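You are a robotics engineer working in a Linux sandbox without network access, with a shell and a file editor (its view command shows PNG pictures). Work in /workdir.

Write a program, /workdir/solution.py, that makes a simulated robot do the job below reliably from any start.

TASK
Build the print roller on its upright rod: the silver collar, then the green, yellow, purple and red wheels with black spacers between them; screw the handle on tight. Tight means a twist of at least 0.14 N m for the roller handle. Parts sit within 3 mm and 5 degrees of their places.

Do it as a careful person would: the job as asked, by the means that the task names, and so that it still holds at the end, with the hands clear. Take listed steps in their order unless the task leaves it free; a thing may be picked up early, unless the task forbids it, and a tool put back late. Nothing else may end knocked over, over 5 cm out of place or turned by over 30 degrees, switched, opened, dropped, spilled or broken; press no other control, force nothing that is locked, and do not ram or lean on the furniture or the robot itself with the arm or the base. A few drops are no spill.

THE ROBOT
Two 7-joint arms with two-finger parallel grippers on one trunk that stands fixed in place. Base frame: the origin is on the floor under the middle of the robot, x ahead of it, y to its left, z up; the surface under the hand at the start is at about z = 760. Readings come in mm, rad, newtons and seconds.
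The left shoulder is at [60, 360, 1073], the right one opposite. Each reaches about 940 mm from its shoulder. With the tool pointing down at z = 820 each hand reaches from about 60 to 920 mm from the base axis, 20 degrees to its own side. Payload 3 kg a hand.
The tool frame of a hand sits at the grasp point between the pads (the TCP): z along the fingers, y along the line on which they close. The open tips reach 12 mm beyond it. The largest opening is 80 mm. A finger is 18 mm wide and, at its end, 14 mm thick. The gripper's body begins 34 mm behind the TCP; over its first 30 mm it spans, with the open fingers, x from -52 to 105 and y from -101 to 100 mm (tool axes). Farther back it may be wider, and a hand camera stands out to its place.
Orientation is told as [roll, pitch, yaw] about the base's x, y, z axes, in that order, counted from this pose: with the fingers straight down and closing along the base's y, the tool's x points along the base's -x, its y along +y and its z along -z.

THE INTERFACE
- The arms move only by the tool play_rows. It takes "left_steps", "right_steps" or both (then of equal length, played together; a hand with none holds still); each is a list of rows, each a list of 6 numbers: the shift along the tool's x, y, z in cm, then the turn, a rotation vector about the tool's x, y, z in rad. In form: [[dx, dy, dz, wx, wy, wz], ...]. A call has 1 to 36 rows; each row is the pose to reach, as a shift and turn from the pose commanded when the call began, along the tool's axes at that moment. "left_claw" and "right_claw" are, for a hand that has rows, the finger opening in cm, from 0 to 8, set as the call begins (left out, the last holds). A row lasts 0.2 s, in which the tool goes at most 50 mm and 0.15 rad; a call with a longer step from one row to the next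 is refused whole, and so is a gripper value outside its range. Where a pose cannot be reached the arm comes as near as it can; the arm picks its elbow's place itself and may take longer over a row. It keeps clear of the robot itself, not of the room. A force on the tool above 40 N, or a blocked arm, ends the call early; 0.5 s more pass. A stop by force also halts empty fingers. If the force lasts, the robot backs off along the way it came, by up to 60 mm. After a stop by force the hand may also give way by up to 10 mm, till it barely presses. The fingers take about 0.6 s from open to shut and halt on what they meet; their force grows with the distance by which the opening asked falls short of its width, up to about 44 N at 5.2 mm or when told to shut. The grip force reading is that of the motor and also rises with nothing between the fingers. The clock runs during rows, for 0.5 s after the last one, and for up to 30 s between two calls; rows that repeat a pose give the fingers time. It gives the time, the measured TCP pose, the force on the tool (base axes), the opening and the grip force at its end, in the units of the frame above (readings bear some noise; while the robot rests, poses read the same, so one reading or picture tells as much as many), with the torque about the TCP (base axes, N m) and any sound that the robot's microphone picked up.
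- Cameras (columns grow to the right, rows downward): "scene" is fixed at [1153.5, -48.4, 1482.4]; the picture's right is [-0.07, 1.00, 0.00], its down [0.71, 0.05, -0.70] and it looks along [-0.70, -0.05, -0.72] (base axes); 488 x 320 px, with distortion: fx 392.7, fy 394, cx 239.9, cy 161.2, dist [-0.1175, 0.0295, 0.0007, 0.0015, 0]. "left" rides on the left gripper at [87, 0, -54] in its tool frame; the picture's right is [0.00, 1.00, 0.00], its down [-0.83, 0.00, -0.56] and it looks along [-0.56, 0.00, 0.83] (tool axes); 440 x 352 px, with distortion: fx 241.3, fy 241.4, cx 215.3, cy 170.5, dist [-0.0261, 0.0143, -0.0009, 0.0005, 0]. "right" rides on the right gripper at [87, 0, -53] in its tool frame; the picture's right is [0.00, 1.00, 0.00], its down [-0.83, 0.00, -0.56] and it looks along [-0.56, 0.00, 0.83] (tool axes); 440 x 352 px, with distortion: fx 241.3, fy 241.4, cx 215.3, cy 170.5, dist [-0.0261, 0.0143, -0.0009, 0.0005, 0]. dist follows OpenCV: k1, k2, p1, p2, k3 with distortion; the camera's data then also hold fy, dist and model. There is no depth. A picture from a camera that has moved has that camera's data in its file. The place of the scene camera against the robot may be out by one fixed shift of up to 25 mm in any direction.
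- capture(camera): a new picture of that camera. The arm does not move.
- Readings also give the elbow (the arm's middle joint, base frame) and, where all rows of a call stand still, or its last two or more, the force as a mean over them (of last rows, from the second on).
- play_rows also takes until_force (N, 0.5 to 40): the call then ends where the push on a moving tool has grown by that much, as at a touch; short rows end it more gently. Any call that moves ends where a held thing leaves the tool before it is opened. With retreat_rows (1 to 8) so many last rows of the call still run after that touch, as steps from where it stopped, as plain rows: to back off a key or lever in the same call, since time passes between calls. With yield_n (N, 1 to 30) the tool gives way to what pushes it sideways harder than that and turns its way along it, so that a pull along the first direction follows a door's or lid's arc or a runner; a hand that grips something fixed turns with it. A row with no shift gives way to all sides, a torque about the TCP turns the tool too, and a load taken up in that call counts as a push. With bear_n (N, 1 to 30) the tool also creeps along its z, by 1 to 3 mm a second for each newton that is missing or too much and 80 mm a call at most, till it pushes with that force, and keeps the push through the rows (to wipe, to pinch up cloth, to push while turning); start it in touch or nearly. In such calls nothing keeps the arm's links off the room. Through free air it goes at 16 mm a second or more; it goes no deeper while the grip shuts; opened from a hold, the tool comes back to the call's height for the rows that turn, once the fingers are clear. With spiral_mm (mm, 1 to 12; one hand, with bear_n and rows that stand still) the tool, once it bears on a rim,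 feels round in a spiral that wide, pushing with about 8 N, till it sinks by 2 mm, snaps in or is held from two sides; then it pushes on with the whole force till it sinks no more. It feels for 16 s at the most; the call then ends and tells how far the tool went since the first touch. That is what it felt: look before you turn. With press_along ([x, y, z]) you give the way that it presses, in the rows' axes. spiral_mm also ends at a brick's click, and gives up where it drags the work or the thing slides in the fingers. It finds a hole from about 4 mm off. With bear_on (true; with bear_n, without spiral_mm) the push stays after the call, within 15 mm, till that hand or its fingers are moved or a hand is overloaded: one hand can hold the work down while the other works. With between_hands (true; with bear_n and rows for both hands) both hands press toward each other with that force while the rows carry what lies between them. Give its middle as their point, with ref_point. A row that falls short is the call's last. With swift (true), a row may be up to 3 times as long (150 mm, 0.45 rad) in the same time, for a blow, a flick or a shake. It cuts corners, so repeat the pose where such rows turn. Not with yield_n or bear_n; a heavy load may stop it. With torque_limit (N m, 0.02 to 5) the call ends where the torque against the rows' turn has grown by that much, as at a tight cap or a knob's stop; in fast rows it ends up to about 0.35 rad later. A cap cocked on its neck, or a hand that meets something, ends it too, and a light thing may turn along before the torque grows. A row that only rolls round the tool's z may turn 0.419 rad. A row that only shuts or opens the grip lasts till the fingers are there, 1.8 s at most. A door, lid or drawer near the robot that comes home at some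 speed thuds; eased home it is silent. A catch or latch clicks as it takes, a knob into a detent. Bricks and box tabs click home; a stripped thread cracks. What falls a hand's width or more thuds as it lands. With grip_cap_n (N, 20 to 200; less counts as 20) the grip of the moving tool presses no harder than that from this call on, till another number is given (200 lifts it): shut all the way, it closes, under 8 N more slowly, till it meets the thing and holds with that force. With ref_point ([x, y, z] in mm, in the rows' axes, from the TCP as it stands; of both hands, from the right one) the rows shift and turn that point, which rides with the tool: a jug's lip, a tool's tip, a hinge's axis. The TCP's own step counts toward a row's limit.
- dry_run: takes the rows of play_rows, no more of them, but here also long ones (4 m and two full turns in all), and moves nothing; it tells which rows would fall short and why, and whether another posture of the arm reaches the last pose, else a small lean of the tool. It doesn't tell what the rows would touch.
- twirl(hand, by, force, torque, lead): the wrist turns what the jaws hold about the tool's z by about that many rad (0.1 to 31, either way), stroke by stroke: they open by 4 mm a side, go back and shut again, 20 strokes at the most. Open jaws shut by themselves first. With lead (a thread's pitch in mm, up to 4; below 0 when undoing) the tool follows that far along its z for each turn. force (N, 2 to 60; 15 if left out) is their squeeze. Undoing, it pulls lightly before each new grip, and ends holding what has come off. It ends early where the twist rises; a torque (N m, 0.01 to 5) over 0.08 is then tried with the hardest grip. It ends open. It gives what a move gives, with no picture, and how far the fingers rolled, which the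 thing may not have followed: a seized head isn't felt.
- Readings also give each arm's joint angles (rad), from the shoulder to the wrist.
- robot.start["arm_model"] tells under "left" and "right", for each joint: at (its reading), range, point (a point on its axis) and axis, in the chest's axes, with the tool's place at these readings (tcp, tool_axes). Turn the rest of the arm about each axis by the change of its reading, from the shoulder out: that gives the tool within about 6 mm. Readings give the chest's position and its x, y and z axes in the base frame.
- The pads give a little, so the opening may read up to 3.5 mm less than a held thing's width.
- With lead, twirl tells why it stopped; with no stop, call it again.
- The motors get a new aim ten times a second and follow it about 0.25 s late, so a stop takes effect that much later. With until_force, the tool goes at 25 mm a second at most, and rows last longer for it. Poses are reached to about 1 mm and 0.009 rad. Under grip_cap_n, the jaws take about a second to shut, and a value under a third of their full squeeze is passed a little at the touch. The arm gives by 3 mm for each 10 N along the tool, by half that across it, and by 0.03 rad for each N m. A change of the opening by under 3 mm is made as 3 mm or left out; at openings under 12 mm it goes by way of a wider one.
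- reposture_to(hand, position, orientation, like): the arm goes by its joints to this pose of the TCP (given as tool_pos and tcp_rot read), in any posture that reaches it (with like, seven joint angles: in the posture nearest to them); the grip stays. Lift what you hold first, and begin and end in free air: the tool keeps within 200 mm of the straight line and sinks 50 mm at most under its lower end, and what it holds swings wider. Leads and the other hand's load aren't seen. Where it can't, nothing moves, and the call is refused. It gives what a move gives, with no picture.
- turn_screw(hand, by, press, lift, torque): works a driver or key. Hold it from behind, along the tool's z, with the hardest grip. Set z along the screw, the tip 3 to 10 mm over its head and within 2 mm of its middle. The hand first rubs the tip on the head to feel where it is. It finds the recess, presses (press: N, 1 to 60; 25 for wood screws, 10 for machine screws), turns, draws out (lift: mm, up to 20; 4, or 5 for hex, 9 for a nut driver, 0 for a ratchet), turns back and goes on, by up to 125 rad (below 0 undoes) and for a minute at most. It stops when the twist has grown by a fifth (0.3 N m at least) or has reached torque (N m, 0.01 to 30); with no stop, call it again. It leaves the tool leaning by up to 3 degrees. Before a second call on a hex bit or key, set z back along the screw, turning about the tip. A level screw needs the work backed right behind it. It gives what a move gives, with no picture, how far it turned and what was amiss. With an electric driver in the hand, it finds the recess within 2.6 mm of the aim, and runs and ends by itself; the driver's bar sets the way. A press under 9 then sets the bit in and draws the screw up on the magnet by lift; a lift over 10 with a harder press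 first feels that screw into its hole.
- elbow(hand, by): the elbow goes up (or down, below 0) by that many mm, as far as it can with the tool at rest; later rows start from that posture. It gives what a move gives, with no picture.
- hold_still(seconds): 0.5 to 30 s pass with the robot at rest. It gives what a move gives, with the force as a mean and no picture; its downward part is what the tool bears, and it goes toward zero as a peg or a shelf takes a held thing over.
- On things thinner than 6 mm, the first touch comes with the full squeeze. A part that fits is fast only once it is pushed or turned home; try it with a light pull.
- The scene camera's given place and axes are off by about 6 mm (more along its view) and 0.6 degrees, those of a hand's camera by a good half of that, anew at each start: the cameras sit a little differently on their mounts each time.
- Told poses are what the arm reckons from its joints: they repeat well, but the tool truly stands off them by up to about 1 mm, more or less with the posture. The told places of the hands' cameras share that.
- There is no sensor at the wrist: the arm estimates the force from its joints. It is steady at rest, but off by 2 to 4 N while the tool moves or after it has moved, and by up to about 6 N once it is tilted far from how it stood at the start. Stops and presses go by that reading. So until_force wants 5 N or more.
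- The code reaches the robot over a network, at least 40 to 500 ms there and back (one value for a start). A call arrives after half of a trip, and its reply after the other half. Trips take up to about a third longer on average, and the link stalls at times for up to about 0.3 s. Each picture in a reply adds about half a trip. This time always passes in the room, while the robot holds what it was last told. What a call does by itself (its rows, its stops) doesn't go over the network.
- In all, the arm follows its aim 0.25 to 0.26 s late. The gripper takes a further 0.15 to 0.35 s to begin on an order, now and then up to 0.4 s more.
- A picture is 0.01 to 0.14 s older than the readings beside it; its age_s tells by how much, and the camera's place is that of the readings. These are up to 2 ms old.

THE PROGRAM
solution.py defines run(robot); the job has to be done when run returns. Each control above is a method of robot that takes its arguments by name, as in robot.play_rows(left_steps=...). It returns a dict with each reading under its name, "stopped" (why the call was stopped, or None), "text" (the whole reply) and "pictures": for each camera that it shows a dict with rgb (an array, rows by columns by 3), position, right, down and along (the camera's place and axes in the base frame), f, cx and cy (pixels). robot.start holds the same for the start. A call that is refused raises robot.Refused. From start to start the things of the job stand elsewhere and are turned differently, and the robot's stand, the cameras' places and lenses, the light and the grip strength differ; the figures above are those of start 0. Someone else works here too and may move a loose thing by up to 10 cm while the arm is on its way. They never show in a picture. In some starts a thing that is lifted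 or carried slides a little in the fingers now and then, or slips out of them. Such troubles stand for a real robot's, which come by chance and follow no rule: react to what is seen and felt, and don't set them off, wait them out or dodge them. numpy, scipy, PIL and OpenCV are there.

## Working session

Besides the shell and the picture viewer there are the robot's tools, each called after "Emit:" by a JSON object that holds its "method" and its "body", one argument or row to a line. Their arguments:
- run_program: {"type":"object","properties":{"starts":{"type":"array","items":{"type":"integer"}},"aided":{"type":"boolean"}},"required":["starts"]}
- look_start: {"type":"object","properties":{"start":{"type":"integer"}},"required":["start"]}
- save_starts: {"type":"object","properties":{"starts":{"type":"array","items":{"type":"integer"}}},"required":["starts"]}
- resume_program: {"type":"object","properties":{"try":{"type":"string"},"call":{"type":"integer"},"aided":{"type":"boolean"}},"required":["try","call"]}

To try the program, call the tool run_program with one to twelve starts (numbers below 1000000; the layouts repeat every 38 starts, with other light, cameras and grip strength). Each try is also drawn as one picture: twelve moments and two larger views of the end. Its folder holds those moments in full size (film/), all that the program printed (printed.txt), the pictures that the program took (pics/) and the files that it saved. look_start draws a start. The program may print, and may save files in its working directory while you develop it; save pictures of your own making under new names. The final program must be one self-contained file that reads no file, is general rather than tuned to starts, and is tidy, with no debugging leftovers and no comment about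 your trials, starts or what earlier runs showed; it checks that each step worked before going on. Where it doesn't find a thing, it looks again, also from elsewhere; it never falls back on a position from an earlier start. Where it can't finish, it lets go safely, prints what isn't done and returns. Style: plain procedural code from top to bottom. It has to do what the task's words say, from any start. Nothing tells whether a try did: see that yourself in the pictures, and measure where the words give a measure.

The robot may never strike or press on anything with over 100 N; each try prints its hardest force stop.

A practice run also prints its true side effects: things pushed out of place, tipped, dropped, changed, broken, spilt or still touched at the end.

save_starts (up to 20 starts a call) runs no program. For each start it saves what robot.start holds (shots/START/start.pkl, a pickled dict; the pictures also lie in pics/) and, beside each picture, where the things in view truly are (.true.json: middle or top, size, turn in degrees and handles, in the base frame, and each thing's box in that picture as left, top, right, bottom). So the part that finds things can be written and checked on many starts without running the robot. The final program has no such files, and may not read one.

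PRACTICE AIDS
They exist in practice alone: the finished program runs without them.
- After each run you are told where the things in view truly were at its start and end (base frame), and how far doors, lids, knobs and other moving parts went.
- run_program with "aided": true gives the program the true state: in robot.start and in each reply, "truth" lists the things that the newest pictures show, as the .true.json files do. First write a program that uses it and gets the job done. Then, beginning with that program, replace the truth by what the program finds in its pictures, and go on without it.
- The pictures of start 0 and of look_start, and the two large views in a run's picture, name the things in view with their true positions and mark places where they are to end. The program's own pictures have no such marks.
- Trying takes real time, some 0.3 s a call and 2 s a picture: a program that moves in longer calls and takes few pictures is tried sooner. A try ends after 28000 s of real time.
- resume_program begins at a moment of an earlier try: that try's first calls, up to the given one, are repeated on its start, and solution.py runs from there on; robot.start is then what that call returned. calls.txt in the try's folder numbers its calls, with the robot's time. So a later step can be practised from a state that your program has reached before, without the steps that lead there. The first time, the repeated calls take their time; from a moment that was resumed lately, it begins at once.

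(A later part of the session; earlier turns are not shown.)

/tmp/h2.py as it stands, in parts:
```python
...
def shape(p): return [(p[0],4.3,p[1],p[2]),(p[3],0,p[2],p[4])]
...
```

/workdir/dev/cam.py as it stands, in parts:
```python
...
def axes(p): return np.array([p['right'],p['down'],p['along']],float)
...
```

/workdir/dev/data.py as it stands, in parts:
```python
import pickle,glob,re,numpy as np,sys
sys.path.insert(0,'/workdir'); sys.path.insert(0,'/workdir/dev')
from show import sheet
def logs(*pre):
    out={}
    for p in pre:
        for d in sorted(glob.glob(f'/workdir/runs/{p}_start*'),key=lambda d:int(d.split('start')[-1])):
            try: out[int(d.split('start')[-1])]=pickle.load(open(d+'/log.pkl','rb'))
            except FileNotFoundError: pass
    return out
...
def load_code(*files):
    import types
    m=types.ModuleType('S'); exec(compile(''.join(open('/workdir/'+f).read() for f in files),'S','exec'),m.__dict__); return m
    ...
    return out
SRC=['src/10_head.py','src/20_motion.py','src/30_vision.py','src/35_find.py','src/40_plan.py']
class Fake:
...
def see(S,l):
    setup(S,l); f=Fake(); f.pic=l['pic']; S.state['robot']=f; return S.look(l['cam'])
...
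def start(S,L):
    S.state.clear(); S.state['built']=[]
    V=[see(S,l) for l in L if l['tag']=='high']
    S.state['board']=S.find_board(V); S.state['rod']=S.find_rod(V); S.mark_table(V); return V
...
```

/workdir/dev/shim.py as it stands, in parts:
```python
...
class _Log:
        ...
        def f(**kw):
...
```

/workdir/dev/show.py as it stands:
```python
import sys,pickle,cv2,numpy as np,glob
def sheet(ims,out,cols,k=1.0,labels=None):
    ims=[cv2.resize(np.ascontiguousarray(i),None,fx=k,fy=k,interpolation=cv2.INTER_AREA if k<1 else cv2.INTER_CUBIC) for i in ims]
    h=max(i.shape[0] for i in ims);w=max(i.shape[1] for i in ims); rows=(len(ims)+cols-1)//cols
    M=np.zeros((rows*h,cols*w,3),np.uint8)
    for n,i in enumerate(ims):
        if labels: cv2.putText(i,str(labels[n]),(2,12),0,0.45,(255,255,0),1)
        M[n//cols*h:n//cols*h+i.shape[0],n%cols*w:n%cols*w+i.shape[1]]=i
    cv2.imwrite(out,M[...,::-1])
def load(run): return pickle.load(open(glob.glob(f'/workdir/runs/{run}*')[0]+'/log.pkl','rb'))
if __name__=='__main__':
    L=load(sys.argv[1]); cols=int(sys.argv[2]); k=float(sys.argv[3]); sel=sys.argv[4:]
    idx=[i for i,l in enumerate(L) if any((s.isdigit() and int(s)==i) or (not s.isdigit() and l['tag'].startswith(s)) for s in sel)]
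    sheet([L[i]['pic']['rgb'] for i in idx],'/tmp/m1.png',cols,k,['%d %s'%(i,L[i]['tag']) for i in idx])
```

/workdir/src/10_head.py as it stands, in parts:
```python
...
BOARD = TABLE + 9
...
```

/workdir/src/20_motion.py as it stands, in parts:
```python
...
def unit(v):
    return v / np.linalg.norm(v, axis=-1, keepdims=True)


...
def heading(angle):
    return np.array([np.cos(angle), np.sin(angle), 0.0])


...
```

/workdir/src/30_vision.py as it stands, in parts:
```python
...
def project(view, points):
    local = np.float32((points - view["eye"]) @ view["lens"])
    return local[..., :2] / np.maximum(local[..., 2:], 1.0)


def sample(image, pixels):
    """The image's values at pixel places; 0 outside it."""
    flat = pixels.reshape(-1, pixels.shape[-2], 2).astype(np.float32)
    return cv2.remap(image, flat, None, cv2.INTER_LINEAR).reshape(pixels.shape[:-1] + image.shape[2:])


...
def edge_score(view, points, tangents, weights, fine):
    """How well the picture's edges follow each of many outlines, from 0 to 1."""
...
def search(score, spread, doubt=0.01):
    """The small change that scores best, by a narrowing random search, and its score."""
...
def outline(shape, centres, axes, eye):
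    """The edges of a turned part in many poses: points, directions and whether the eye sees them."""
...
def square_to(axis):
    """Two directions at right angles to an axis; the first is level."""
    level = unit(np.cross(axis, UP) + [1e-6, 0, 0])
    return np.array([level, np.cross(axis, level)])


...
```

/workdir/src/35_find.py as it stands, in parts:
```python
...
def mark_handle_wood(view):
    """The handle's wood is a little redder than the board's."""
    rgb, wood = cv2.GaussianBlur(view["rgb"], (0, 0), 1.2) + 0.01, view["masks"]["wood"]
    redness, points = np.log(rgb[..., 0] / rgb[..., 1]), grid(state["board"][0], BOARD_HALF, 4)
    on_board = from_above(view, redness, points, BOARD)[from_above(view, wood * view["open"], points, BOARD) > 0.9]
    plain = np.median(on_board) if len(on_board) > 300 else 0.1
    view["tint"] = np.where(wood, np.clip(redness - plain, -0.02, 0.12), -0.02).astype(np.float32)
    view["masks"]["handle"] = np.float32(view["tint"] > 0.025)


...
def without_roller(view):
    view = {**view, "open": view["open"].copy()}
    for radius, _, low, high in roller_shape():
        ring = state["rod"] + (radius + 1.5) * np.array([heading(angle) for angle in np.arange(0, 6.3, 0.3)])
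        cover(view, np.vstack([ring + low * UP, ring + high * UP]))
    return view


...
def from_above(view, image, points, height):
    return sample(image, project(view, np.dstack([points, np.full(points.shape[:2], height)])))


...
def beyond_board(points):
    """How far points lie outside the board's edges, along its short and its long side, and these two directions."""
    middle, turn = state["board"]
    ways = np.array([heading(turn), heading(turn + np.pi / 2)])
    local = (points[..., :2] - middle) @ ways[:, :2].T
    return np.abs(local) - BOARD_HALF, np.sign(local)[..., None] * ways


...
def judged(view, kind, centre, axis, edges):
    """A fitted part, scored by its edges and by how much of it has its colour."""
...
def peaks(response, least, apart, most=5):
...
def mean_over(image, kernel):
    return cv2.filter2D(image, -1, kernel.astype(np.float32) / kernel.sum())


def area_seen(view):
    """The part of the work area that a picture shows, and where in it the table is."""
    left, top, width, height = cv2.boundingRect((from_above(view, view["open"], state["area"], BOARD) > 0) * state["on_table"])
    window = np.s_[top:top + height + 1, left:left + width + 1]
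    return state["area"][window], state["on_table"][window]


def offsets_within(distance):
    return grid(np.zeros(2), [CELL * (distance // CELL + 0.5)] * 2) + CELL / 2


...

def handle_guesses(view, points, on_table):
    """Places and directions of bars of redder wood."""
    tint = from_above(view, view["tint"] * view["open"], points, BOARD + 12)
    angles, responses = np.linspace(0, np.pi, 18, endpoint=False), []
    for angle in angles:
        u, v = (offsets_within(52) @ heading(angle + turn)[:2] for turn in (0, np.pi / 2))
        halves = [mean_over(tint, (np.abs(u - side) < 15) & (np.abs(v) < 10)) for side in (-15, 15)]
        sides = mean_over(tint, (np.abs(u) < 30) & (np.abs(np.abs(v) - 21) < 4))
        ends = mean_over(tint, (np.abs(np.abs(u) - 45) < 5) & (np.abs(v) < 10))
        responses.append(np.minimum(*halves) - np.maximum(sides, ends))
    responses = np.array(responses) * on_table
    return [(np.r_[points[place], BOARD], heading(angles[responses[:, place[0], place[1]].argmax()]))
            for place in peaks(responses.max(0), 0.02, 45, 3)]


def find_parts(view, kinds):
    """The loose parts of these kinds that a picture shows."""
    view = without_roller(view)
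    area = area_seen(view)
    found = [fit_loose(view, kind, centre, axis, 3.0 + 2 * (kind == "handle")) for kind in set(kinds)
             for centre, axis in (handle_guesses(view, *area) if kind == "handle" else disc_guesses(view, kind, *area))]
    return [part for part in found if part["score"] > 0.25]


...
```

View /tmp/m1.png

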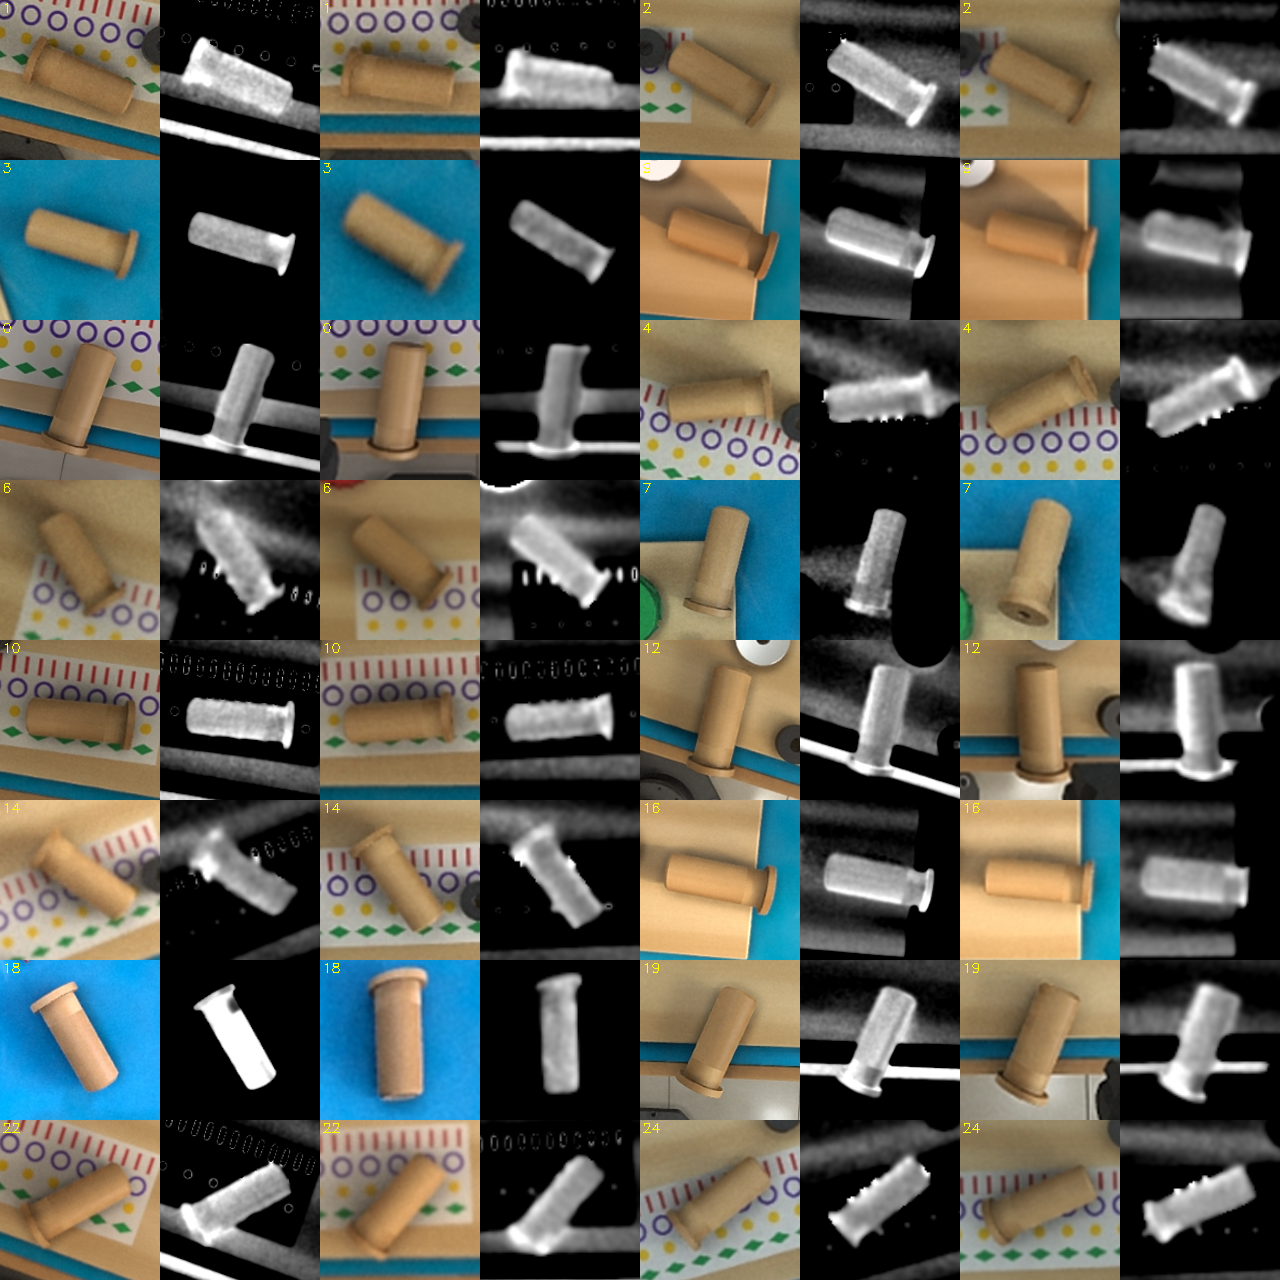

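```bash
cd /workdir; cat > /tmp/h3.py <<'E'
import sys,time; sys.path.insert(0,'/workdir/dev')
from data import *
import cv2; cv2.setNumThreads(1)
from multiprocessing import Pool
S=load_code(*SRC); D=logs('016','017'); H=pickle.load(open('/tmp/handles.pkl','rb'))
H[4]=(H[4][0]+[-0.6,1.3,0],S.heading(np.radians(115))*0.998-0.06*S.UP)
SH=[(16.3,4.3,-35.3,-31),(13,0,-31,34)]
def region(view,shape,centres,axes):
    u,v=np.mgrid[-41:42:2.0,-21:22:2.0].reshape(2,-1)
    sight=S.unit(view['eye']-centres); across=S.unit(np.cross(axes,sight)); slant=np.abs((axes*sight).sum(1,keepdims=True)); slant=slant/np.sqrt(1-slant**2)
    inside=np.zeros((len(centres),len(u)),bool)
    for r,_,lo,hi in shape:
        b=slant*np.sqrt(np.maximum(r*r-v*v,0)); inside|=(np.abs(v)<r)&(u>lo-b)&(u<hi+b)
    px=S.project(view,centres[:,None]+u[:,None]*axes[:,None]+v[:,None]*across[:,None])
    val=S.sample(view['soft'],px); 
    return (val*inside).sum(1)/inside.sum(1)
def fit(view,centre,axis,shift,lam,stages=1):
    sight=S.unit(view['eye']-centre); ways=np.vstack([np.eye(3)[:2],sight/max(sight[2],0.4)])
    def poses(ch): return centre+ch[:,:3]@ways,S.unit(axis+ch[:,3:]@S.square_to(axis))
    def score(ch,fine):
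        e=S.edge_score(view,*S.outline(SH,*poses(ch),view['eye']),fine)
        return e+lam*region(view,SH,*poses(ch)) if lam else e
    ch,val=S.search(score,np.r_[shift,shift,2.0,0.08,0.04]); c,a=poses(ch[None]); return c[0],a[0],val
def job(s):
    L=D[s]; start(S,L); c0,a0=H[s]; out=[]
    for l in L:
        if l['tag'] not in('high','low','pre handle'): continue
        v=S.without_roller(see(S,l))
        v['soft']=np.clip((v['tint']-0.01)/0.05,0,1).astype(np.float32)
        if S.judged(v,'handle',c0,a0,1)['seen']<0.97: continue
        G=[g for g in S.handle_guesses(v,*S.area_seen(v)) if np.linalg.norm((g[0]-c0)[:2])<25]
        if not G: out.append((s,l['tag'],None)); continue
        c,a=G[0]; ends=[c+t*a for t in(-30,0,30)]; c[2]=np.mean([S.BOARD if S.beyond_board(e)[0].max()<0 else S.TABLE for e in ends])+15
        row=[]
        for lam,offs in((0,[0]),(0,[-5,0,5]),(0.5,[0]),(1.0,[0]),(1.0,[-4,4])):
            F=[max((fit(v,c+o*a,S.unit(w*a-0.06*S.UP),4.0,lam) for o in offs),key=lambda f:f[2]) for w in((1,-1) if a@a0>0 else (-1,1))]
            row.append((np.linalg.norm((F[0][0]-c0)[:2]),np.degrees(abs(np.cross(F[0][1],a0)[2])),F[0][2]-F[1][2]))
        out.append((s,l['tag'],np.array(row),np.linalg.norm(v['eye']-c0),np.linalg.norm((c-c0)[:2])))
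    return out
if __name__=='__main__':
    R=sum(Pool(2).map(job,list(D)),[])
    print('no guess',[(r[0],r[1]) for r in R if r[2] is None]); R=[r for r in R if r[2] is not None]
    for tag in('high','low','pre handle'):
        A=np.array([r[2] for r in R if r[1]==tag]); print(tag,len(A),'guess err',np.percentile([r[4] for r in R if r[1]==tag],[50,100]).round(1))
        for k in range(A.shape[1]): print('  pos',np.percentile(A[:,k,0],[50,90,100]).round(1),'ang',np.percentile(A[:,k,1],[50,90,100]).round(1),'margin',np.percentile(A[:,k,2],[0,10,50]).round(3),(A[:,k,2]<0).sum())
E
time python3 /tmp/h3.py
```

```text
no guess [(12, 'low'), (12, 'pre handle')]
high 23 guess err [ 4.1 23.6]
  pos [ 3.   7.3 22.5] ang [ 2.9  8.2 13.5] margin [-0.064 -0.018  0.036] 6
  pos [ 2.8  7.1 22. ] ang [ 2.8  8.4 13.8] margin [-0.011 -0.004  0.049] 3
  pos [ 2.8  5.7 20.5] ang [ 2.5  6.2 12.7] margin [-0.017 -0.     0.07 ] 3
  pos [ 2.4  5.1 21.4] ang [ 2.2  6.5 12.7] margin [-0.033  0.008  0.088] 2
  pos [ 3.   5.6 15.4] ang [ 2.1  4.8 12.2] margin [-0.026  0.014  0.089] 2
low 32 guess err [ 4.1 18.8]
  pos [ 2.   7.7 22. ] ang [ 1.6 11.9 28.6] margin [-0.042  0.03   0.093] 2
  pos [ 2.   6.2 22.3] ang [ 1.3 11.6 28.5] margin [-0.069  0.032  0.102] 1
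  pos [ 1.9  7.6 20.8] ang [ 1.5 10.7 27.6] margin [-0.021  0.035  0.116] 2
  pos [1.8 4.8 7.3] ang [ 1.3  8.6 19.4] margin [-0.041  0.059  0.133] 1
  pos [2.  5.7 7.2] ang [ 1.4  4.5 22.3] margin [-0.024  0.067  0.133] 1
pre handle 15 guess err [3.5 7.9]
  pos [0.5 4.8 7.7] ang [ 0.3  5.  17.8] margin [-0.04   0.016  0.126] 2
  pos [0.4 3.4 7.7] ang [ 0.3  2.7 17.1] margin [-0.057  0.022  0.129] 2
  pos [0.3 1.5 3.7] ang [0.2 2.7 6.3] margin [0.047 0.088 0.171] 0
  pos [0.5 1.9 3.8] ang [0.2 2.5 6.3] margin [0.044 0.09  0.199] 0
  pos [0.4 2.7 3.9] ang [0.2 2.6 6.9] margin [0.074 0.108 0.181] 0
real	1m5.605s
user	2m4.025s
sys	0m0.719s
```

```bash
cd /workdir; python3 - <<'E'
import re
s=open('src/35_find.py').read()
s=s.replace('''    view["tint"] = np.where(wood, np.clip(redness - plain, -0.02, 0.12), -0.02).astype(np.float32)
    view["masks"]["handle"] = np.float32(view["tint"] > 0.025)
''','''    view["masks"]["handle"] = np.float32(wood * np.clip((redness - plain) / 0.06, 0, 1))
''')
old=s[s.index('def handle_guesses'):s.index('def find_parts')]
new='''def handle_guesses(view, points, on_table):
    """Places and directions of bars of redder wood."""
    mask = from_above(view, view["masks"]["handle"] * view["open"], points, BOARD + 12)
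    angles, responses = np.linspace(0, np.pi, 18, endpoint=False), []
    for angle in angles:
        u, v = (offsets_within(52) @ heading(angle + turn)[:2] for turn in (0, np.pi / 2))
        halves = [mean_over(mask, (np.abs(u - side) < 17) & (np.abs(v) < 10)) for side in (-17, 17)]
        sides = mean_over(mask, (np.abs(u) < 30) & (np.abs(np.abs(v) - 19) < 4))
        ends = mean_over(mask, (np.abs(np.abs(u) - 45) < 6) & (np.abs(v) < 10))
        responses.append(np.minimum(*halves) - 0.6 * sides - 0.4 * ends)
    responses = np.array(responses) * on_table
    return [(np.r_[points[place], BOARD], heading(angles[responses[:, place[0], place[1]].argmax()]))
            for place in peaks(responses.max(0), 0.3, 45, 3)]


'''
s=s.replace(old,new); open('src/35_find.py','w').write(s)
s=open('/tmp/h3.py').read()
s=s.replace("        v['soft']=np.clip((v['tint']-0.01)/0.05,0,1).astype(np.float32)\n","        v['soft']=v['masks']['handle']\n")
s=s.replace("""        e=S.edge_score(view,*S.outline(SH,*poses(ch),view['eye']),fine)
        return e+lam*region(view,SH,*poses(ch)) if lam else e
""","""        c,a=poses(ch); o=S.outline(SH,c,a,view['eye']); e=S.edge_score(view,*o,fine)
        if lam[1]==0: return e+lam[0]*region(view,SH,c,a)
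        return e+lam[0]*S.sample(view['soft'],S.project(view,c[:,None]+lam[1]*(o[0]-c[:,None]))).mean(1)
""")
s=s.replace("((0,[0]),(0,[-5,0,5]),(0.5,[0]),(1.0,[0]),(1.0,[-4,4]))","(((1,0),[0]),((0.5,0.92),[0]),((1,0.92),[0]),((1,0.85),[0]),((0.7,0.92),[-4,4]))")
open('/tmp/h3.py','w').write(s)
E
time python3 /tmp/h3.py
```

```text
no guess []
high 23 guess err [3.9 9. ]
  pos [2.9 4.2 6.1] ang [1.3 2.7 5.3] margin [0.016 0.036 0.09 ] 0
  pos [2.8 5.3 8.2] ang [1.8 3.3 5.8] margin [0.03  0.061 0.099] 0
  pos [2.7 5.  7.5] ang [2.2 4.1 6.4] margin [-0.046  0.075  0.138] 1
  pos [2.7 6.  7.3] ang [2.  4.4 5.6] margin [-0.036  0.043  0.134] 1
  pos [2.2 4.5 8. ] ang [2.  4.1 4.9] margin [-0.002  0.081  0.145] 1
low 33 guess err [ 3.4 19.9]
  pos [1.7 4.2 9. ] ang [ 1.3  2.3 27.6] margin [0.028 0.069 0.125] 0
  pos [1.4 4.1 9.1] ang [ 1.3  2.8 28.8] margin [0.02  0.093 0.142] 0
  pos [1.4 4.4 9.7] ang [ 1.3  2.5 24.3] margin [0.016 0.081 0.187] 0
  pos [1.6 4.1 9.7] ang [ 1.3  2.7 24.1] margin [0.058 0.081 0.162] 0
  pos [1.4 4.1 9.8] ang [ 1.1  2.5 27. ] margin [0.085 0.104 0.164] 0
pre handle 16 guess err [1.9 7.1]
  pos [0.3 1.9 3.8] ang [0.2 1.3 5.8] margin [0.078 0.091 0.179] 0
  pos [0.5 1.9 3.9] ang [0.3 1.3 5.6] margin [0.076 0.114 0.197] 0
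  pos [0.7 2.8 3.7] ang [0.3 1.3 3. ] margin [0.056 0.15  0.249] 0
  pos [0.9 4.1 4.9] ang [0.6 1.6 6. ] margin [0.052 0.092 0.171] 0
  pos [0.6 1.7 4. ] ang [0.4 1.4 4.9] margin [0.068 0.144 0.22 ] 0
real	0m48.037s
user	1m31.302s
sys	0m0.560s
```

```bash
cd /workdir; ls runs/015_start5 runs/011_start5; grep -i -c "thud" runs/011_start5/printed.txt; grep -i "sound" runs/011_start5/printed.txt | head -3 | cut -c1-250; for r in 013 014 015; do echo == $r; cut -c1-170 runs/${r}_start5/printed.txt | grep -v "^    q" | head -48; done
```

```text
runs/011_start5:
calls.txt
film
film.png
log.pkl
pics
printed.txt
solution.py

runs/015_start5:
calls.txt
film
film.png
log.pkl
pics
printed.txt
solution.py
0
== 013
-1.2 5.590527733335875
-1 24.470500971245087
0 70.6287407769945
1 24.470500971244974
1.2 5.590527733335875
fell short
L F [-2.6, 1.0, 3.4] T [0.4, 0.02, 0.06] R F [0.6, 0.3, 0.3] T [-0.08, 0.07, 0.05] 40.0 0.1
0 grip L F [-2.6, 1.1, 3.1] T [0.39, 0.01, 0.06] R F [0.4, 0.1, -0.1] T [-0.05, 0.05, 0.05] 0.0 34.0
  turn [ 7.8530e+02 -2.0000e+00  1.0454e+03 -5.3000e-01 -4.6000e-01] L F [5.0, -1.5, 2.1] T [0.17, 0.73, 0.08] R F [-6.2, -2.3, 16.2] T [0.18, -0.1, 0.1] 0.0 34.2 fell sh
    roller handle [802.0, 0.0, 1000.0] 79.0 2 [964.0, 1035.0]
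    roller rod [798.0, 0.0, 871.0] -89.0 2 [769.0, 972.0]
L F [5.3, -1.2, 2.1] T [0.13, 0.7, 0.06] R F [-5.2, -2.7, 16.3] T [0.21, -0.08, 0.1] 0.0 34.0
[{'name': 'print wheel', 'centre': [797.0, 0.0, 859.0], 'size': [53.0, 53.0, 20.0], 'yaw': -21.0, 'tilt': 2, 'foot_top_z': [848.0, 870.0]}, {'name': 'print wheel', 'centr
real 179 s, cpu 1 s, 4 pictures
== 014
None [ 7.943e+02 -2.000e-01  1.060e+03  1.458e+00 -5.230e-01]
L F [0.7, -0.3, 2.0] T [0.37, 0.01, -0.26] R F [1.2, 2.7, -1.1] T [-0.15, 0.27, 0.1] 40.0 0.1
0 grip L F [0.6, -0.4, 1.8] T [0.34, 0.04, -0.25] R F [1.2, 2.8, -1.1] T [-0.15, 0.26, 0.1] 25.9 17.8
  turn [794.4, -0.8, 1021.7, -1.0, -0.53] L F [-2.1, -1.0, 2.6] T [0.21, -0.01, 0.08] R F [1.3, -3.0, 1.6] T [0.22, 0.03, 0.03] 25.9 17.3 None
    roller handle [794.0, 0.0, 1000.0] -19.0 0 [964.0, 1035.0]
    roller rod [794.0, 0.0, 870.0] -89.0 0 [769.0, 972.0]
1 grip L F [0.0, 0.2, 3.1] T [0.41, 0.0, -0.08] R F [0.4, 0.6, -0.1] T [0.07, 0.1, -0.01] 25.9 17.2
  turn [795.1, -0.3, 1020.6, -1.0, -0.53] L F [-1.5, 2.5, 1.4] T [-0.04, -0.17, -0.07] R F [1.2, -2.8, -0.4] T [0.15, 0.03, 0.0] 25.9 17.6 None
2 grip L F [-1.3, -0.6, 2.3] T [0.3, 0.08, 0.13] R F [-1.2, 2.2, -0.4] T [-0.23, 0.06, -0.08] 25.9 17.3
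  turn [795.1, -0.3, 1020.3, -1.0, -0.53] L F [-1.6, 0.3, 3.1] T [0.18, -0.04, -0.05] R F [1.1, -0.8, -1.6] T [-0.11, 0.05, -0.07] 25.9 17.4 None
    roller handle [794.0, 1.0, 999.0] 113.0 0 [964.0, 1034.0]
    roller rod [794.0, 0.0, 870.0] -90.0 0 [769.0, 972.0]
3 grip L F [1.3, 1.1, 4.3] T [0.57, 0.15, -0.17] R F [1.6, 1.1, -0.7] T [-0.15, 0.27, 0.15] 25.9 17.4
  turn [794.9, -0.5, 1020.3, -1.01, -0.53] L F [-2.1, 0.5, 2.9] T [0.18, -0.06, 0.04] R F [1.5, -1.4, 2.3] T [0.14, 0.15, 0.05] 25.9 17.6 None
4 grip L F [-1.7, 0.6, 4.2] T [0.54, 0.21, 0.06] R F [0.3, 1.4, -0.4] T [-0.11, 0.22, 0.03] 25.9 17.2
  turn [795.0, 0.0, 1019.5, -1.0, -0.53] L F [-2.1, 0.5, 2.7] T [0.03, -0.07, 0.09] R F [1.3, -2.1, 0.2] T [0.13, 0.0, 0.04] 25.9 17.3 None
    roller handle [794.0, 1.0, 998.0] -117.0 0 [963.0, 1033.0]
    roller rod [795.0, 1.0, 870.0] -90.0 0 [769.0, 972.0]
5 grip L F [0.3, 0.1, 1.6] T [0.28, -0.04, -0.1] R F [-1.5, 1.2, -0.7] T [-0.01, -0.04, -0.01] 25.9 16.5
  turn [795.3, -0.6, 1018.6, -1.0, -0.53] L F [-2.7, -0.5, 2.7] T [0.19, -0.25, 0.09] R F [0.7, -1.6, -0.7] T [0.05, 0.13, 0.05] 25.9 16.7 None
6 grip L F [-2.0, -0.7, 1.8] T [0.37, -0.1, 0.12] R F [0.4, 1.1, -1.1] T [0.01, 0.22, 0.17] 25.5 17.6
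  turn [795.3, 0.0, 1018.0, -0.99, -0.53] L F [-1.6, 1.0, 2.6] T [0.07, -0.1, -0.05] R F [1.2, -2.4, 0.3] T [0.08, 0.13, 0.08] 25.5 17.4 None
    roller handle [794.0, 1.0, 997.0] 14.0 0 [962.0, 1032.0]
    roller rod [795.0, 1.0, 870.0] -90.0 0 [769.0, 972.0]
7 grip L F [-0.8, -0.9, 2.8] T [0.36, -0.01, -0.05] R F [0.6, 1.0, -0.7] T [-0.06, 0.16, 0.17] 25.9 17.5
  turn [795.0, 0.0, 1018.5, -1.0, -0.52] L F [0.0, 1.4, 2.9] T [0.19, -0.15, -0.29] R F [0.4, -2.7, -0.3] T [0.06, 0.0, 0.05] 25.9 17.5 None
8 grip L F [-0.1, 0.2, 2.8] T [0.44, 0.08, -0.16] R F [0.1, 0.5, 0.4] T [-0.14, 0.14, 0.08] 25.9 17.4
  turn [794.6, 0.2, 1017.6, -1.0, -0.53] L F [-2.4, 2.1, 2.9] T [0.19, -0.19, -0.01] R F [1.8, -2.1, 0.1] T [0.04, -0.03, 0.04] 25.9 17.8 None
    roller handle [794.0, 1.0, 996.0] 146.0 0 [961.0, 1032.0]
    roller rod [795.0, 1.0, 870.0] -90.0 0 [769.0, 972.0]
9 grip L F [0.0, 0.7, 1.3] T [0.24, -0.1, -0.13] R F [-1.2, -0.8, -1.3] T [0.15, 0.05, 0.14] 25.5 18.0
  turn [795.0, 0.0, 1017.3, -1.0, -0.53] L F [-0.7, 1.4, 2.4] T [0.12, -0.24, -0.15] R F [1.8, -2.1, 0.4] T [0.18, 0.14, 0.03] 25.5 17.3 None
10 grip L F [0.1, 0.4, 1.6] T [0.28, -0.04, -0.12] R F [0.8, 0.7, 0.0] T [-0.12, 0.24, 0.19] 25.9 17.5
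  turn [794.9, -0.1, 1016.7, -1.0, -0.53] L F [-2.0, 1.0, 2.4] T [0.12, -0.16, 0.0] R F [0.9, -2.0, -0.1] T [0.03, -0.11, 0.12] 25.9 17.8 None
    roller handle [794.0, 1.0, 996.0] -82.0 0 [960.0, 1031.0]
    roller rod [794.0, 1.0, 870.0] -90.0 0 [769.0, 972.0]
11 grip L F [-0.7, 0.9, 2.9] T [0.42, 0.04, -0.03] R F [-0.3, 1.5, -0.5] T [-0.21, 0.11, 0.02] 25.9 17.9
  turn [795.7, -0.7, 1017.0, -1.0, -0.53] L F [-1.8, 1.7, 0.9] T [-0.11, -0.07, -0.19] R F [2.5, -1.2, 1.6] T [-0.16, 0.08, -0.03] 25.9 17.5 None
12 grip L F [0.3, 1.9, 1.8] T [0.31, 0.05, -0.16] R F [0.0, 1.4, -1.0] T [-0.16, 0.1, 0.08] 25.5 17.2
  #63 t530 play_ r [795.9, 0.2, 1016.5] [-0.002, -0.522, 0.167] F [0.3, -0.4, -0.6] Tz -0.18 gap 25.9 stopped in row 13 (right hand): the torque grew by the amount asked;
  turn [795.9, 0.2, 1016.5, -0.29, -0.52] L F [-3.8, -0.1, 2.4] T [0.25, -0.02, 0.29] R F [0.3, -0.4, -0.6] T [-0.21, -0.08, -0.18] 25.9 18.5 stopped in row 13 (right han
    roller handle [795.0, 0.0, 995.0] 98.0 0 [960.0, 1030.0]
    roller rod [795.0, 0.0, 870.0] -91.0 0 [769.0, 972.0]
L F [-0.8, 0.2, 2.5] T [0.44, -0.04, 0.08] R F [-0.1, -0.2, -0.3] T [0.06, 0.05, -0.01] 25.9 18.8
real 1545 s, cpu 1 s, 10 pictures
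== 015
L F [-3.8, -0.1, 2.4] T [0.25, -0.02, 0.29] R F [0.3, -0.4, -0.6] T [-0.21, -0.08, -0.18] 25.9 18.6 [(98.0, 960.0), (-91.0, 769.0), [-23.0, 25.0, -10.0, -79.0]]
-22 L F [-1.7, -1.0, 2.2] T [0.53, -0.11, -0.1] R F [1.5, 0.5, -0.9] T [0.05, -0.03, 0.18] 25.9 18.7 [(93.0, 960.0), (-92.0, 769.0), [-24.0, 24.0, -11.0, -80.0]] None
-29 L F [-1.6, -1.8, 2.6] T [0.53, 0.08, -0.04] R F [-1.5, -0.7, 1.3] T [0.01, -0.06, 0.22] 25.9 18.1 [(93.0, 960.0), (-92.0, 769.0), [-24.0, 24.0, -11.0, -80.0]] None
-34 L F [-0.4, 0.6, 2.6] T [0.41, 0.05, -0.21] R F [-1.5, -1.0, 2.7] T [-0.15, -0.13, 0.32] 25.9 17.4 [(93.0, 960.0), (-93.0, 769.0), [-25.0, 24.0, -11.0, -80.0]] None
-40 L F [1.1, 0.0, 2.6] T [0.55, 0.05, -0.27] R F [0.2, -1.6, 3.1] T [-0.11, 0.09, 0.41] 25.9 17.9 [(93.0, 960.0), (-93.0, 769.0), [-25.0, 24.0, -11.0, -81.0]] None
-49 L F [0.2, 0.5, 2.4] T [0.34, -0.01, -0.3] R F [-0.1, -1.5, 4.6] T [-0.02, 0.11, 0.22] 25.5 17.6 [(93.0, 960.0), (-93.0, 769.0), [-25.0, 24.0, -11.0, -80.0]] None
-57 L F [0.2, 0.5, 0.7] T [0.31, -0.04, -0.32] R F [0.9, -1.1, 4.9] T [-0.06, 0.17, 0.23] 25.9 19.1 [(92.0, 960.0), (-93.0, 769.0), [-25.0, 24.0, -12.0, -81.0]] None
open L F [-0.7, -1.1, 1.8] T [0.55, -0.04, -0.06] R F [2.0, -0.1, -0.3] T [-0.03, 0.14, -0.09] 38.1 0.1 [(93.0, 960.0), (-93.0, 769.0), [-25.0, 24.0, -11.0, -80.0]]
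back L F [-1.3, -0.9, 1.9] T [0.52, -0.05, 0.02] R F [1.0, 0.7, -0.4] T [-0.07, 0.2, 0.11] 38.1 0.1
shut L F [-0.4, -0.6, 1.1] T [0.44, -0.03, 0.05] R F [1.1, 0.2, -0.7] T [0.0, 0.2, 0.12] 25.5 44.0 [(93.0, 960.0), (-93.0, 769.0), [-25.0, 24.0, -11.0, -80.0]]
52 L F [-2.0, 0.0, 3.5] T [0.51, 0.04, -0.28] R F [0.1, 0.1, -3.3] T [-0.2, 0.07, 0.45] 25.5 43.7 [(88.0, 960.0), (-97.0, 770.0), [-29.0, 20.0, -15.0, -85.0]] None
46 L F [0.3, 0.2, 6.8] T [0.38, 0.11, -0.66] R F [-1.1, 1.4, -8.3] T [-0.03, 0.22, 0.46] 25.5 43.9 [(82.0, 962.0), (-103.0, 771.0), [-35.0, 13.0, -22.0, -91.0]] None
40 L F [-1.2, 2.1, 7.4] T [0.22, 0.11, -0.44] R F [-0.6, 1.9, -8.7] T [-0.14, 0.01, 0.37] 25.5 43.8 [(76.0, 963.0), (-109.0, 772.0), [-41.0, 8.0, -27.0, -97.0]] None
34 L F [0.5, 0.8, 8.0] T [0.49, 0.23, -0.6] R F [-0.9, 1.9, -8.3] T [-0.03, -0.02, 0.35] 25.5 43.8 [(71.0, 962.0), (-114.0, 772.0), [-46.0, 2.0, -33.0, -102.0]] None
26 L F [0.5, 0.3, 6.2] T [0.36, 0.23, -0.7] R F [1.0, 1.9, -8.3] T [0.0, -0.06, 0.47] 25.5 43.8 [(62.0, 962.0), (-123.0, 771.0), [-55.0, -6.0, -41.0, -111.0]] None
17 L F [0.6, 2.1, 6.5] T [0.23, 0.19, -0.65] R F [0.5, 0.0, -7.7] T [-0.1, -0.22, 0.33] 25.5 43.6 [(54.0, 962.0), (-132.0, 772.0), [-63.0, -15.0, -50.0, -119.0]] None
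6 L F [0.5, 1.0, 5.1] T [0.08, 0.14, -0.67] R F [0.6, 0.4, -9.5] T [-0.06, -0.19, 0.51] 25.9 43.7 [(43.0, 963.0), (-143.0, 772.0), [-75.0, -26.0, -61.0, -130.0]] None
-12 L F [-0.9, 0.5, 7.8] T [0.39, 0.08, -0.34] R F [0.9, 0.8, -8.0] T [0.05, 0.07, 0.37] 25.9 44.2 [(25.0, 963.0), (-160.0, 772.0), [-92.0, -43.0, -78.0, -148.0]] None
-34 L F [-0.3, 1.8, 3.9] T [0.32, 0.08, -0.31] R F [-0.3, 1.1, -4.7] T [-0.04, 0.12, 0.27] 25.9 43.7 [(3.0, 962.0), (177.0, 771.0), [-114.0, -66.0, -101.0, -170.0]] None
open L F [-0.5, 1.1, 0.2] T [0.43, 0.01, 0.01] R F [-0.1, 0.3, 0.1] T [0.02, 0.06, 0.01] 37.7 0.1 [(3.0, 961.0), (178.0, 770.0), [-114.0, -65.0, -100.0, -170.0]]
real 333 s, cpu 2 s, 19 pictures
```

```bash
cd /workdir; cat dev/kin.py | head -60; python3 - <<'E'
import pickle
s=pickle.load(open('/workdir/shots/0/start.pkl','rb')); print(s['arm_model']['left']['range'])
E
```

```text
import numpy as np, pickle
from scipy.spatial.transform import Rotation as Rot
from scipy.optimize import least_squares
R0=np.diag([-1.,1,-1])
def ori(yaw=0,pitch=0,roll=0): return Rot.from_euler('xyz',[roll,pitch,yaw]).as_matrix()@R0
d=pickle.load(open('/workdir/shots/0/start.pkl','rb')); AM=d['arm_model']; CH=np.array([0,0,1073.1])
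def rod(a,t):
    K=np.array([[0,-a[2],a[1]],[a[2],0,-a[0]],[-a[1],a[0],0]]); return np.eye(3)+np.sin(t)*K+(1-np.cos(t))*K@K
def fk(h,q):
    m=AM[h]; R=np.eye(3); t=np.zeros(3); pts=[];ax=[]
    for i in range(7):
        a=np.array(m['axis'][i]);a=a/np.linalg.norm(a);p=np.array(m['point'][i])
        pts.append(R@p+t+CH); ax.append(R@a)
        Q=rod(a,q[i]-m['at'][i]); t=t+R@(p-Q@p); R=R@Q
    return R@np.array(m['tcp'])+t+CH, R@np.array(m['tool_axes']).T, np.array(pts), np.array(ax)
def ik(h,p,R,q0,w=0.02):
    lo,hi=np.array(AM[h]['range']).T
    def f(q):
        a,B,_,_=fk(h,q); return np.r_[(a-p)/100,Rot.from_matrix(R.T@B).as_rotvec()*3,w*(q-q0),w*0.5*((q-(lo+hi)/2)/((hi-lo)/2))**5]
    r=least_squares(f,np.clip(q0,lo+.01,hi-.01),bounds=(lo,hi)); a,B,pts,_=fk(h,r.x)
    return r.x,np.linalg.norm(a-p),np.linalg.norm(Rot.from_matrix(R.T@B).as_rotvec()),pts
if __name__=='__main__':
    np.set_printoptions(precision=2,suppress=True,linewidth=200)
    for h,sg in(('right',1),('left',-1)):
      for P in ([595,50*sg,822],[795,-100*sg,822],[795,100*sg,822]):
        print(h,P)
        for ang in (30,60,90,120):
            q=np.array(AM[h]['at']); yaw=sg*np.radians(ang-180)
            for k in np.linspace(0,1,8)[1:]:
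                q,e,ea,pts=ik(h,np.array(P)+(1-k)*np.array([0,-200*sg,200]),ori(yaw*min(1,k*1.5),np.radians(85)*k),q)
            print('  dir',ang,q,round(e,1),round(ea,3),'elbow',pts[3].round(),'wrist',pts[5].round())
[[-2.86234, 2.86234], [-1.72788, 1.72788], [-2.86234, 2.86234], [0.10472, 3.03687], [-2.86234, 2.86234], [-0.57596, 3.12414], [-3.64774, 2.07694]]
```

```bash
cd /workdir; for r in 012 014; do echo == $r; sed -n '/^def joints/,/^# ---- development/p' runs/${r}_start5/solution.py | head -70; done; cut -c1-200 runs/012_start5/printed.txt | grep -v "^    q" | head -70
```

```text
== 012
def joints(h): print('    q',state['reply'][h+'_joint angles'],state['reply'][h+'_elbow'])
def run(robot):
    D=np.radians; begin(robot,{'left':-3.2,'right':2.7}); h='left'; rod=np.array([795,0,972.])
    c=np.array([666,54,784.]); ta=np.arctan2(-33,-63); t=heading(ta)
    yaw=nearest_yaw(h,np.r_[c,ta+np.pi,0]); print(yaw)
    g=np.r_[c+t*12+UP*1.5,yaw,D(-20)]
    travel(h,shifted(g,UP*45),claw=50); snap(h,'pre'); tr('roller handle')
    slide(h,-UP*45,step=12,until_force=7); snap(h,'down'); set_jaws(h,0); slide(h,UP*40); snap(h,'held'); tr('roller handle')
    y2=bearing(h,rod)-D(45)+np.pi; print(y2)
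    move(h,np.r_[640,120,1060,yaw,0],np.r_[680,120,1060,y2,D(30)],np.r_[720,80,1050,y2,D(74)]); joints(h)
    snap(h,'held'); tr('roller handle')
    move(h,np.r_[795,0,1040,y2,D(74)]); joints(h); snap(h,'over'); tr('roller handle'); snap('scene','over');tr('roller handle')
    off=pose_of(h)[:3]-true('roller handle'); print(off)
    for dx in (3,2.25,1.5,0):
        over=np.r_[rod+off+UP*40+[dx,0,0],y2,D(74)]; settle(h,over)
        slide(h,-UP*16,step=4,until_force=6); print('depth',dx,over[2]-5-pose_of(h)[2])
        if over[2]-5-pose_of(h)[2]>4: break
        slide(h,UP*8)
    slide(h,np.array([-dx,0,0.]))
    set_jaws(h,45); snap(h,'rel'); snap('scene','rel'); tr('roller handle','roller rod')
    f=-heading(y2)
    slide(h,-f*70)
    move(h,np.r_[rod[:2]-70*f[:2],822,y2,D(82)],claw=50); joints(h); snap(h,'prehold')
    settle(h,np.r_[rod[:2]-30*f[:2],822,y2,D(82)])
    move(h,np.r_[rod[:2]-2*f[:2],822,y2,D(82)],step=10,until_force=8); joints(h); snap(h,'hold')
    set_jaws(h,0); snap('scene','hold');tr('roller handle','roller rod')
    h='right'; y0=outward_yaw(h,rod)
    travel(h,np.r_[rod[:2],1060,y0,LEAN],1070,claw=45); joints(h); snap(h,'top'); tr('roller handle','roller rod')
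    print(robot.dry_run(right_steps=[[0,0,0,0,0,0.1],[0,0,30,0,0,0]]))


# ---- development only
== 014
def joints(h): print('    q',state['reply'][h+'_joint angles'],state['reply'][h+'_elbow'])
def tq(): 
    r=state['reply']; return 'L F',r['left_ft_force'],'T',r['left_wrist_torque'],'R F',r['right_ft_force'],'T',r['right_wrist_torque'],r['right_finger_gap'],r['right_grasp_force']
def run(robot):
    D=np.radians; begin(robot,{'left':1.83,'right':3.35}); h='right'; rod=np.array([795,0,972.]); robot.verbose=False
    b=bearing(h,rod); P=D(-30); W=1.0
    s=move(h,np.r_[rod[:2]-160*heading(b)[:2],1090,b+2.9,LEAN],np.r_[rod[:2]-160*heading(b)[:2],1090,b,P],np.r_[rod[:2],1060,b,P],np.r_[rod[:2],1060,b+W,P],claw=40); joints(h); print(s,pose_of(h))
    if s: return
    snap(h,'top'); snap('scene','top')
    z=1021
    if not settle(h,np.r_[rod[:2],z,b+W,P]): print('short',pose_of(h)); return
    print(*tq())
    for k in range(22):
        set_jaws(h,0,grip_cap_n=20); print(k,'grip',*tq())
        z-=1.25*2*W/2/np.pi
        s=move(h,np.r_[rod[:2],z,b-W,P],torque_limit=0.3); print('  turn',np.round(pose_of(h)-[0,0,0,b,0],2).tolist(),*tq(),s and s[:150])
        if k%2==0 or s: snap(h,'turn'); tr('roller handle','roller rod')
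        if s: break
        set_jaws(h,38)
        move(h,np.r_[rod[:2],z,b+W,P])
    take_readings(robot.hold_still(seconds=1)); print(*tq()); snap('scene','end')


# ---- development only
0.4825132950224764
  #1 t289 play_ l [638.1, 52.7, 1011.2] [-0.002, 0.063, -1.332] F [-1.0, 0.3, 0.0] Tz -0.03 gap 50.0  
  #2 t294 play_ l [655.0, 47.5, 832.0] [-0.003, -0.349, 0.48] F [-1.3, -0.1, 0.5] Tz -0.09 gap 50.0  
    roller handle [666.0, 54.0, 784.0] -75.0 94 [761.0, 807.0]
  #4 t297 play_ l [655.9, 48.0, 786.4] [-0.003, -0.349, 0.478] F [-2.3, 0.8, 1.2] Tz 0.0 gap 50.0  
  #6 t300 play_ l [654.9, 48.1, 786.3] [-0.003, -0.349, 0.478] F [-0.5, 0.2, 1.0] Tz -0.06 gap 24.8  
  #7 t301 play_ l [654.9, 48.1, 825.3] [-0.002, -0.349, 0.478] F [-1.3, 1.0, 0.4] Tz 0.0 gap 24.8  
    roller handle [666.0, 54.0, 823.0] -77.0 93 [801.0, 846.0]
1.9007434189414514
  #9 t307 play_ l [697.3, 103.1, 1056.8] [0.004, 0.853, 1.906] F [-2.3, 0.8, 1.2] Tz 0.1 gap 24.8  
  #10 t308 play_ l [720.6, 79.7, 1049.7] [-0.024, 1.291, 1.878] F [-0.8, 1.2, 3.2] Tz -0.06 gap 24.8  
    roller handle [721.0, 77.0, 1037.0] 95.0 1 [1002.0, 1072.0]
  #12 t311 play_ l [794.4, -0.7, 1039.4] [0.012, 1.292, 1.911] F [-1.0, 1.3, 1.9] Tz -0.01 gap 24.8  
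    roller handle [795.0, -3.0, 1027.0] 95.0 1 [992.0, 1062.0]
    roller handle [795.0, -3.0, 1027.0] 95.0 1 [992.0, 1063.0]
[-0.6  2.3 12.4]
  #15 t313 play_ l [797.3, 2.7, 1025.1] [0.007, 1.293, 1.908] F [-2.1, 0.3, 3.0] Tz 0.07 gap 24.8  
  #16 t314 play_ l [797.2, 2.6, 1024.7] [0.011, 1.29, 1.911] F [-2.0, -0.7, 2.5] Tz 0.07 gap 24.8  
  #17 t316 play_ l [797.3, 2.3, 1019.4] [0.011, 1.29, 1.911] F [-2.4, -0.2, 2.9] Tz 0.1 gap 24.8 stopped in row 4 (left hand): the force on the tool changed by as much as was asked; the commanded pose
depth 3 1.1368683772161603e-13
  #18 t317 play_ l [797.8, 2.3, 1027.4] [0.011, 1.29, 1.911] F [-1.7, 0.3, 0.4] Tz 0.15 gap 24.8  
  #19 t318 play_ l [796.3, 1.8, 1024.0] [-0.012, 1.297, 1.889] F [-1.2, 0.1, 2.6] Tz 0.03 gap 24.8  
  #20 t319 play_ l [796.8, 2.6, 1024.1] [-0.012, 1.284, 1.888] F [0.2, 0.2, 1.7] Tz -0.06 gap 24.8  
  #21 t321 play_ l [797.0, 2.7, 1019.2] [-0.009, 1.285, 1.892] F [-1.8, 1.1, 3.2] Tz 0.07 gap 24.8 stopped in row 5 (left hand): the force on the tool changed by as much as was asked; the commanded po
depth 2.25 0.20000000000004547
  #22 t322 play_ l [796.9, 2.5, 1026.6] [-0.012, 1.283, 1.888] F [0.4, 0.9, 0.8] Tz -0.18 gap 24.8  
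  #23 t323 play_ l [795.9, 2.8, 1025.5] [0.012, 1.291, 1.911] F [-0.8, 1.1, 0.6] Tz -0.08 gap 24.8  
  #24 t324 play_ l [795.7, 1.8, 1024.2] [-0.012, 1.297, 1.888] F [-1.7, 1.5, 2.3] Tz -0.01 gap 24.8  
  #25 t326 play_ l [795.9, 1.8, 1019.4] [-0.025, 1.298, 1.876] F [0.6, 1.4, 1.9] Tz -0.24 gap 24.8 stopped in row 4 (left hand): the force on the tool changed by as much as was asked; the commanded po
depth 1.5 1.1368683772161603e-13
  #26 t327 play_ l [795.9, 1.7, 1026.9] [0.0, 1.294, 1.899] F [-1.0, 0.2, 1.0] Tz 0.01 gap 24.8  
  #27 t328 play_ l [794.6, 2.7, 1024.2] [0.001, 1.293, 1.91] F [0.6, -0.8, 2.8] Tz -0.13 gap 24.8  
  #28 t330 play_ l [794.4, 2.4, 1012.0] [0.01, 1.293, 1.918] F [0.6, 0.3, 2.7] Tz -0.22 gap 24.8 stopped in row 5 (left hand): the force on the tool changed by as much as was asked; the commanded pose
depth 0 7.400000000000091
  #29 t331 play_ l [794.4, 2.4, 1012.0] [0.01, 1.293, 1.918] F [0.4, 0.4, 2.8] Tz -0.21 gap 24.8  
  #30 t333 play_ l [794.4, 2.4, 1012.0] [0.01, 1.293, 1.918] F [0.7, 0.5, 1.9] Tz -0.23 gap 44.8  
    roller handle [796.0, 0.0, 1000.0] 96.0 0 [965.0, 1035.0]
    roller rod [796.0, 0.0, 870.0] -90.0 0 [769.0, 972.0]
  #33 t336 play_ l [772.1, 68.4, 1012.6] [0.01, 1.295, 1.92] F [-0.7, -1.0, 2.5] Tz 0.02 gap 44.8  
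  #34 t338 play_ l [773.1, 66.9, 821.3] [-0.021, 1.426, 1.869] F [0.1, 0.3, 1.5] Tz -0.13 gap 50.0  
  #36 t340 play_ l [785.4, 29.9, 822.5] [0.016, 1.433, 1.922] F [-0.8, -0.1, 3.0] Tz 0.05 gap 50.0  
  #37 t342 play_ l [785.4, 27.6, 822.2] [0.016, 1.433, 1.923] F [-0.6, 1.4, 2.7] Tz -0.01 gap 50.0  
  #38 t343 play_ l [784.7, 28.3, 822.0] [0.015, 1.431, 1.915] F [0.7, -0.2, 2.8] Tz -0.11 gap 50.0  
  #39 t345 play_ l [794.1, 1.5, 822.2] [-0.068, 1.431, 1.829] F [-1.8, 0.2, 0.9] Tz 0.05 gap 50.0  
  #41 t348 play_ l [794.3, 2.2, 822.1] [-0.068, 1.431, 1.829] F [-2.1, 0.7, 1.0] Tz 0.04 gap 24.8  
    roller handle [795.0, 0.0, 1000.0] 96.0 0 [965.0, 1035.0]
    roller rod [795.0, 0.0, 870.0] -90.0 0 [769.0, 972.0]
  #43 t353 play_ r [795.2, 0.4, 1059.3] [-0.004, 0.524, -2.929] F [-0.1, -0.3, -0.2] Tz 0.15 gap 44.8  
    roller handle [794.0, 0.0, 1000.0] 96.0 0 [965.0, 1035.0]
    roller rod [795.0, 0.0, 870.0] -90.0 0 [769.0, 972.0]
{'stopped': None, 'text': 'right hand would fall short: row 2 (row 2: the arm is stretched; short by 138.0 mm and 0.052 rad; no clear posture reaches the last pose from here)', 'right hand would fall 
real 188 s, cpu 1 s, 12 pictures
```

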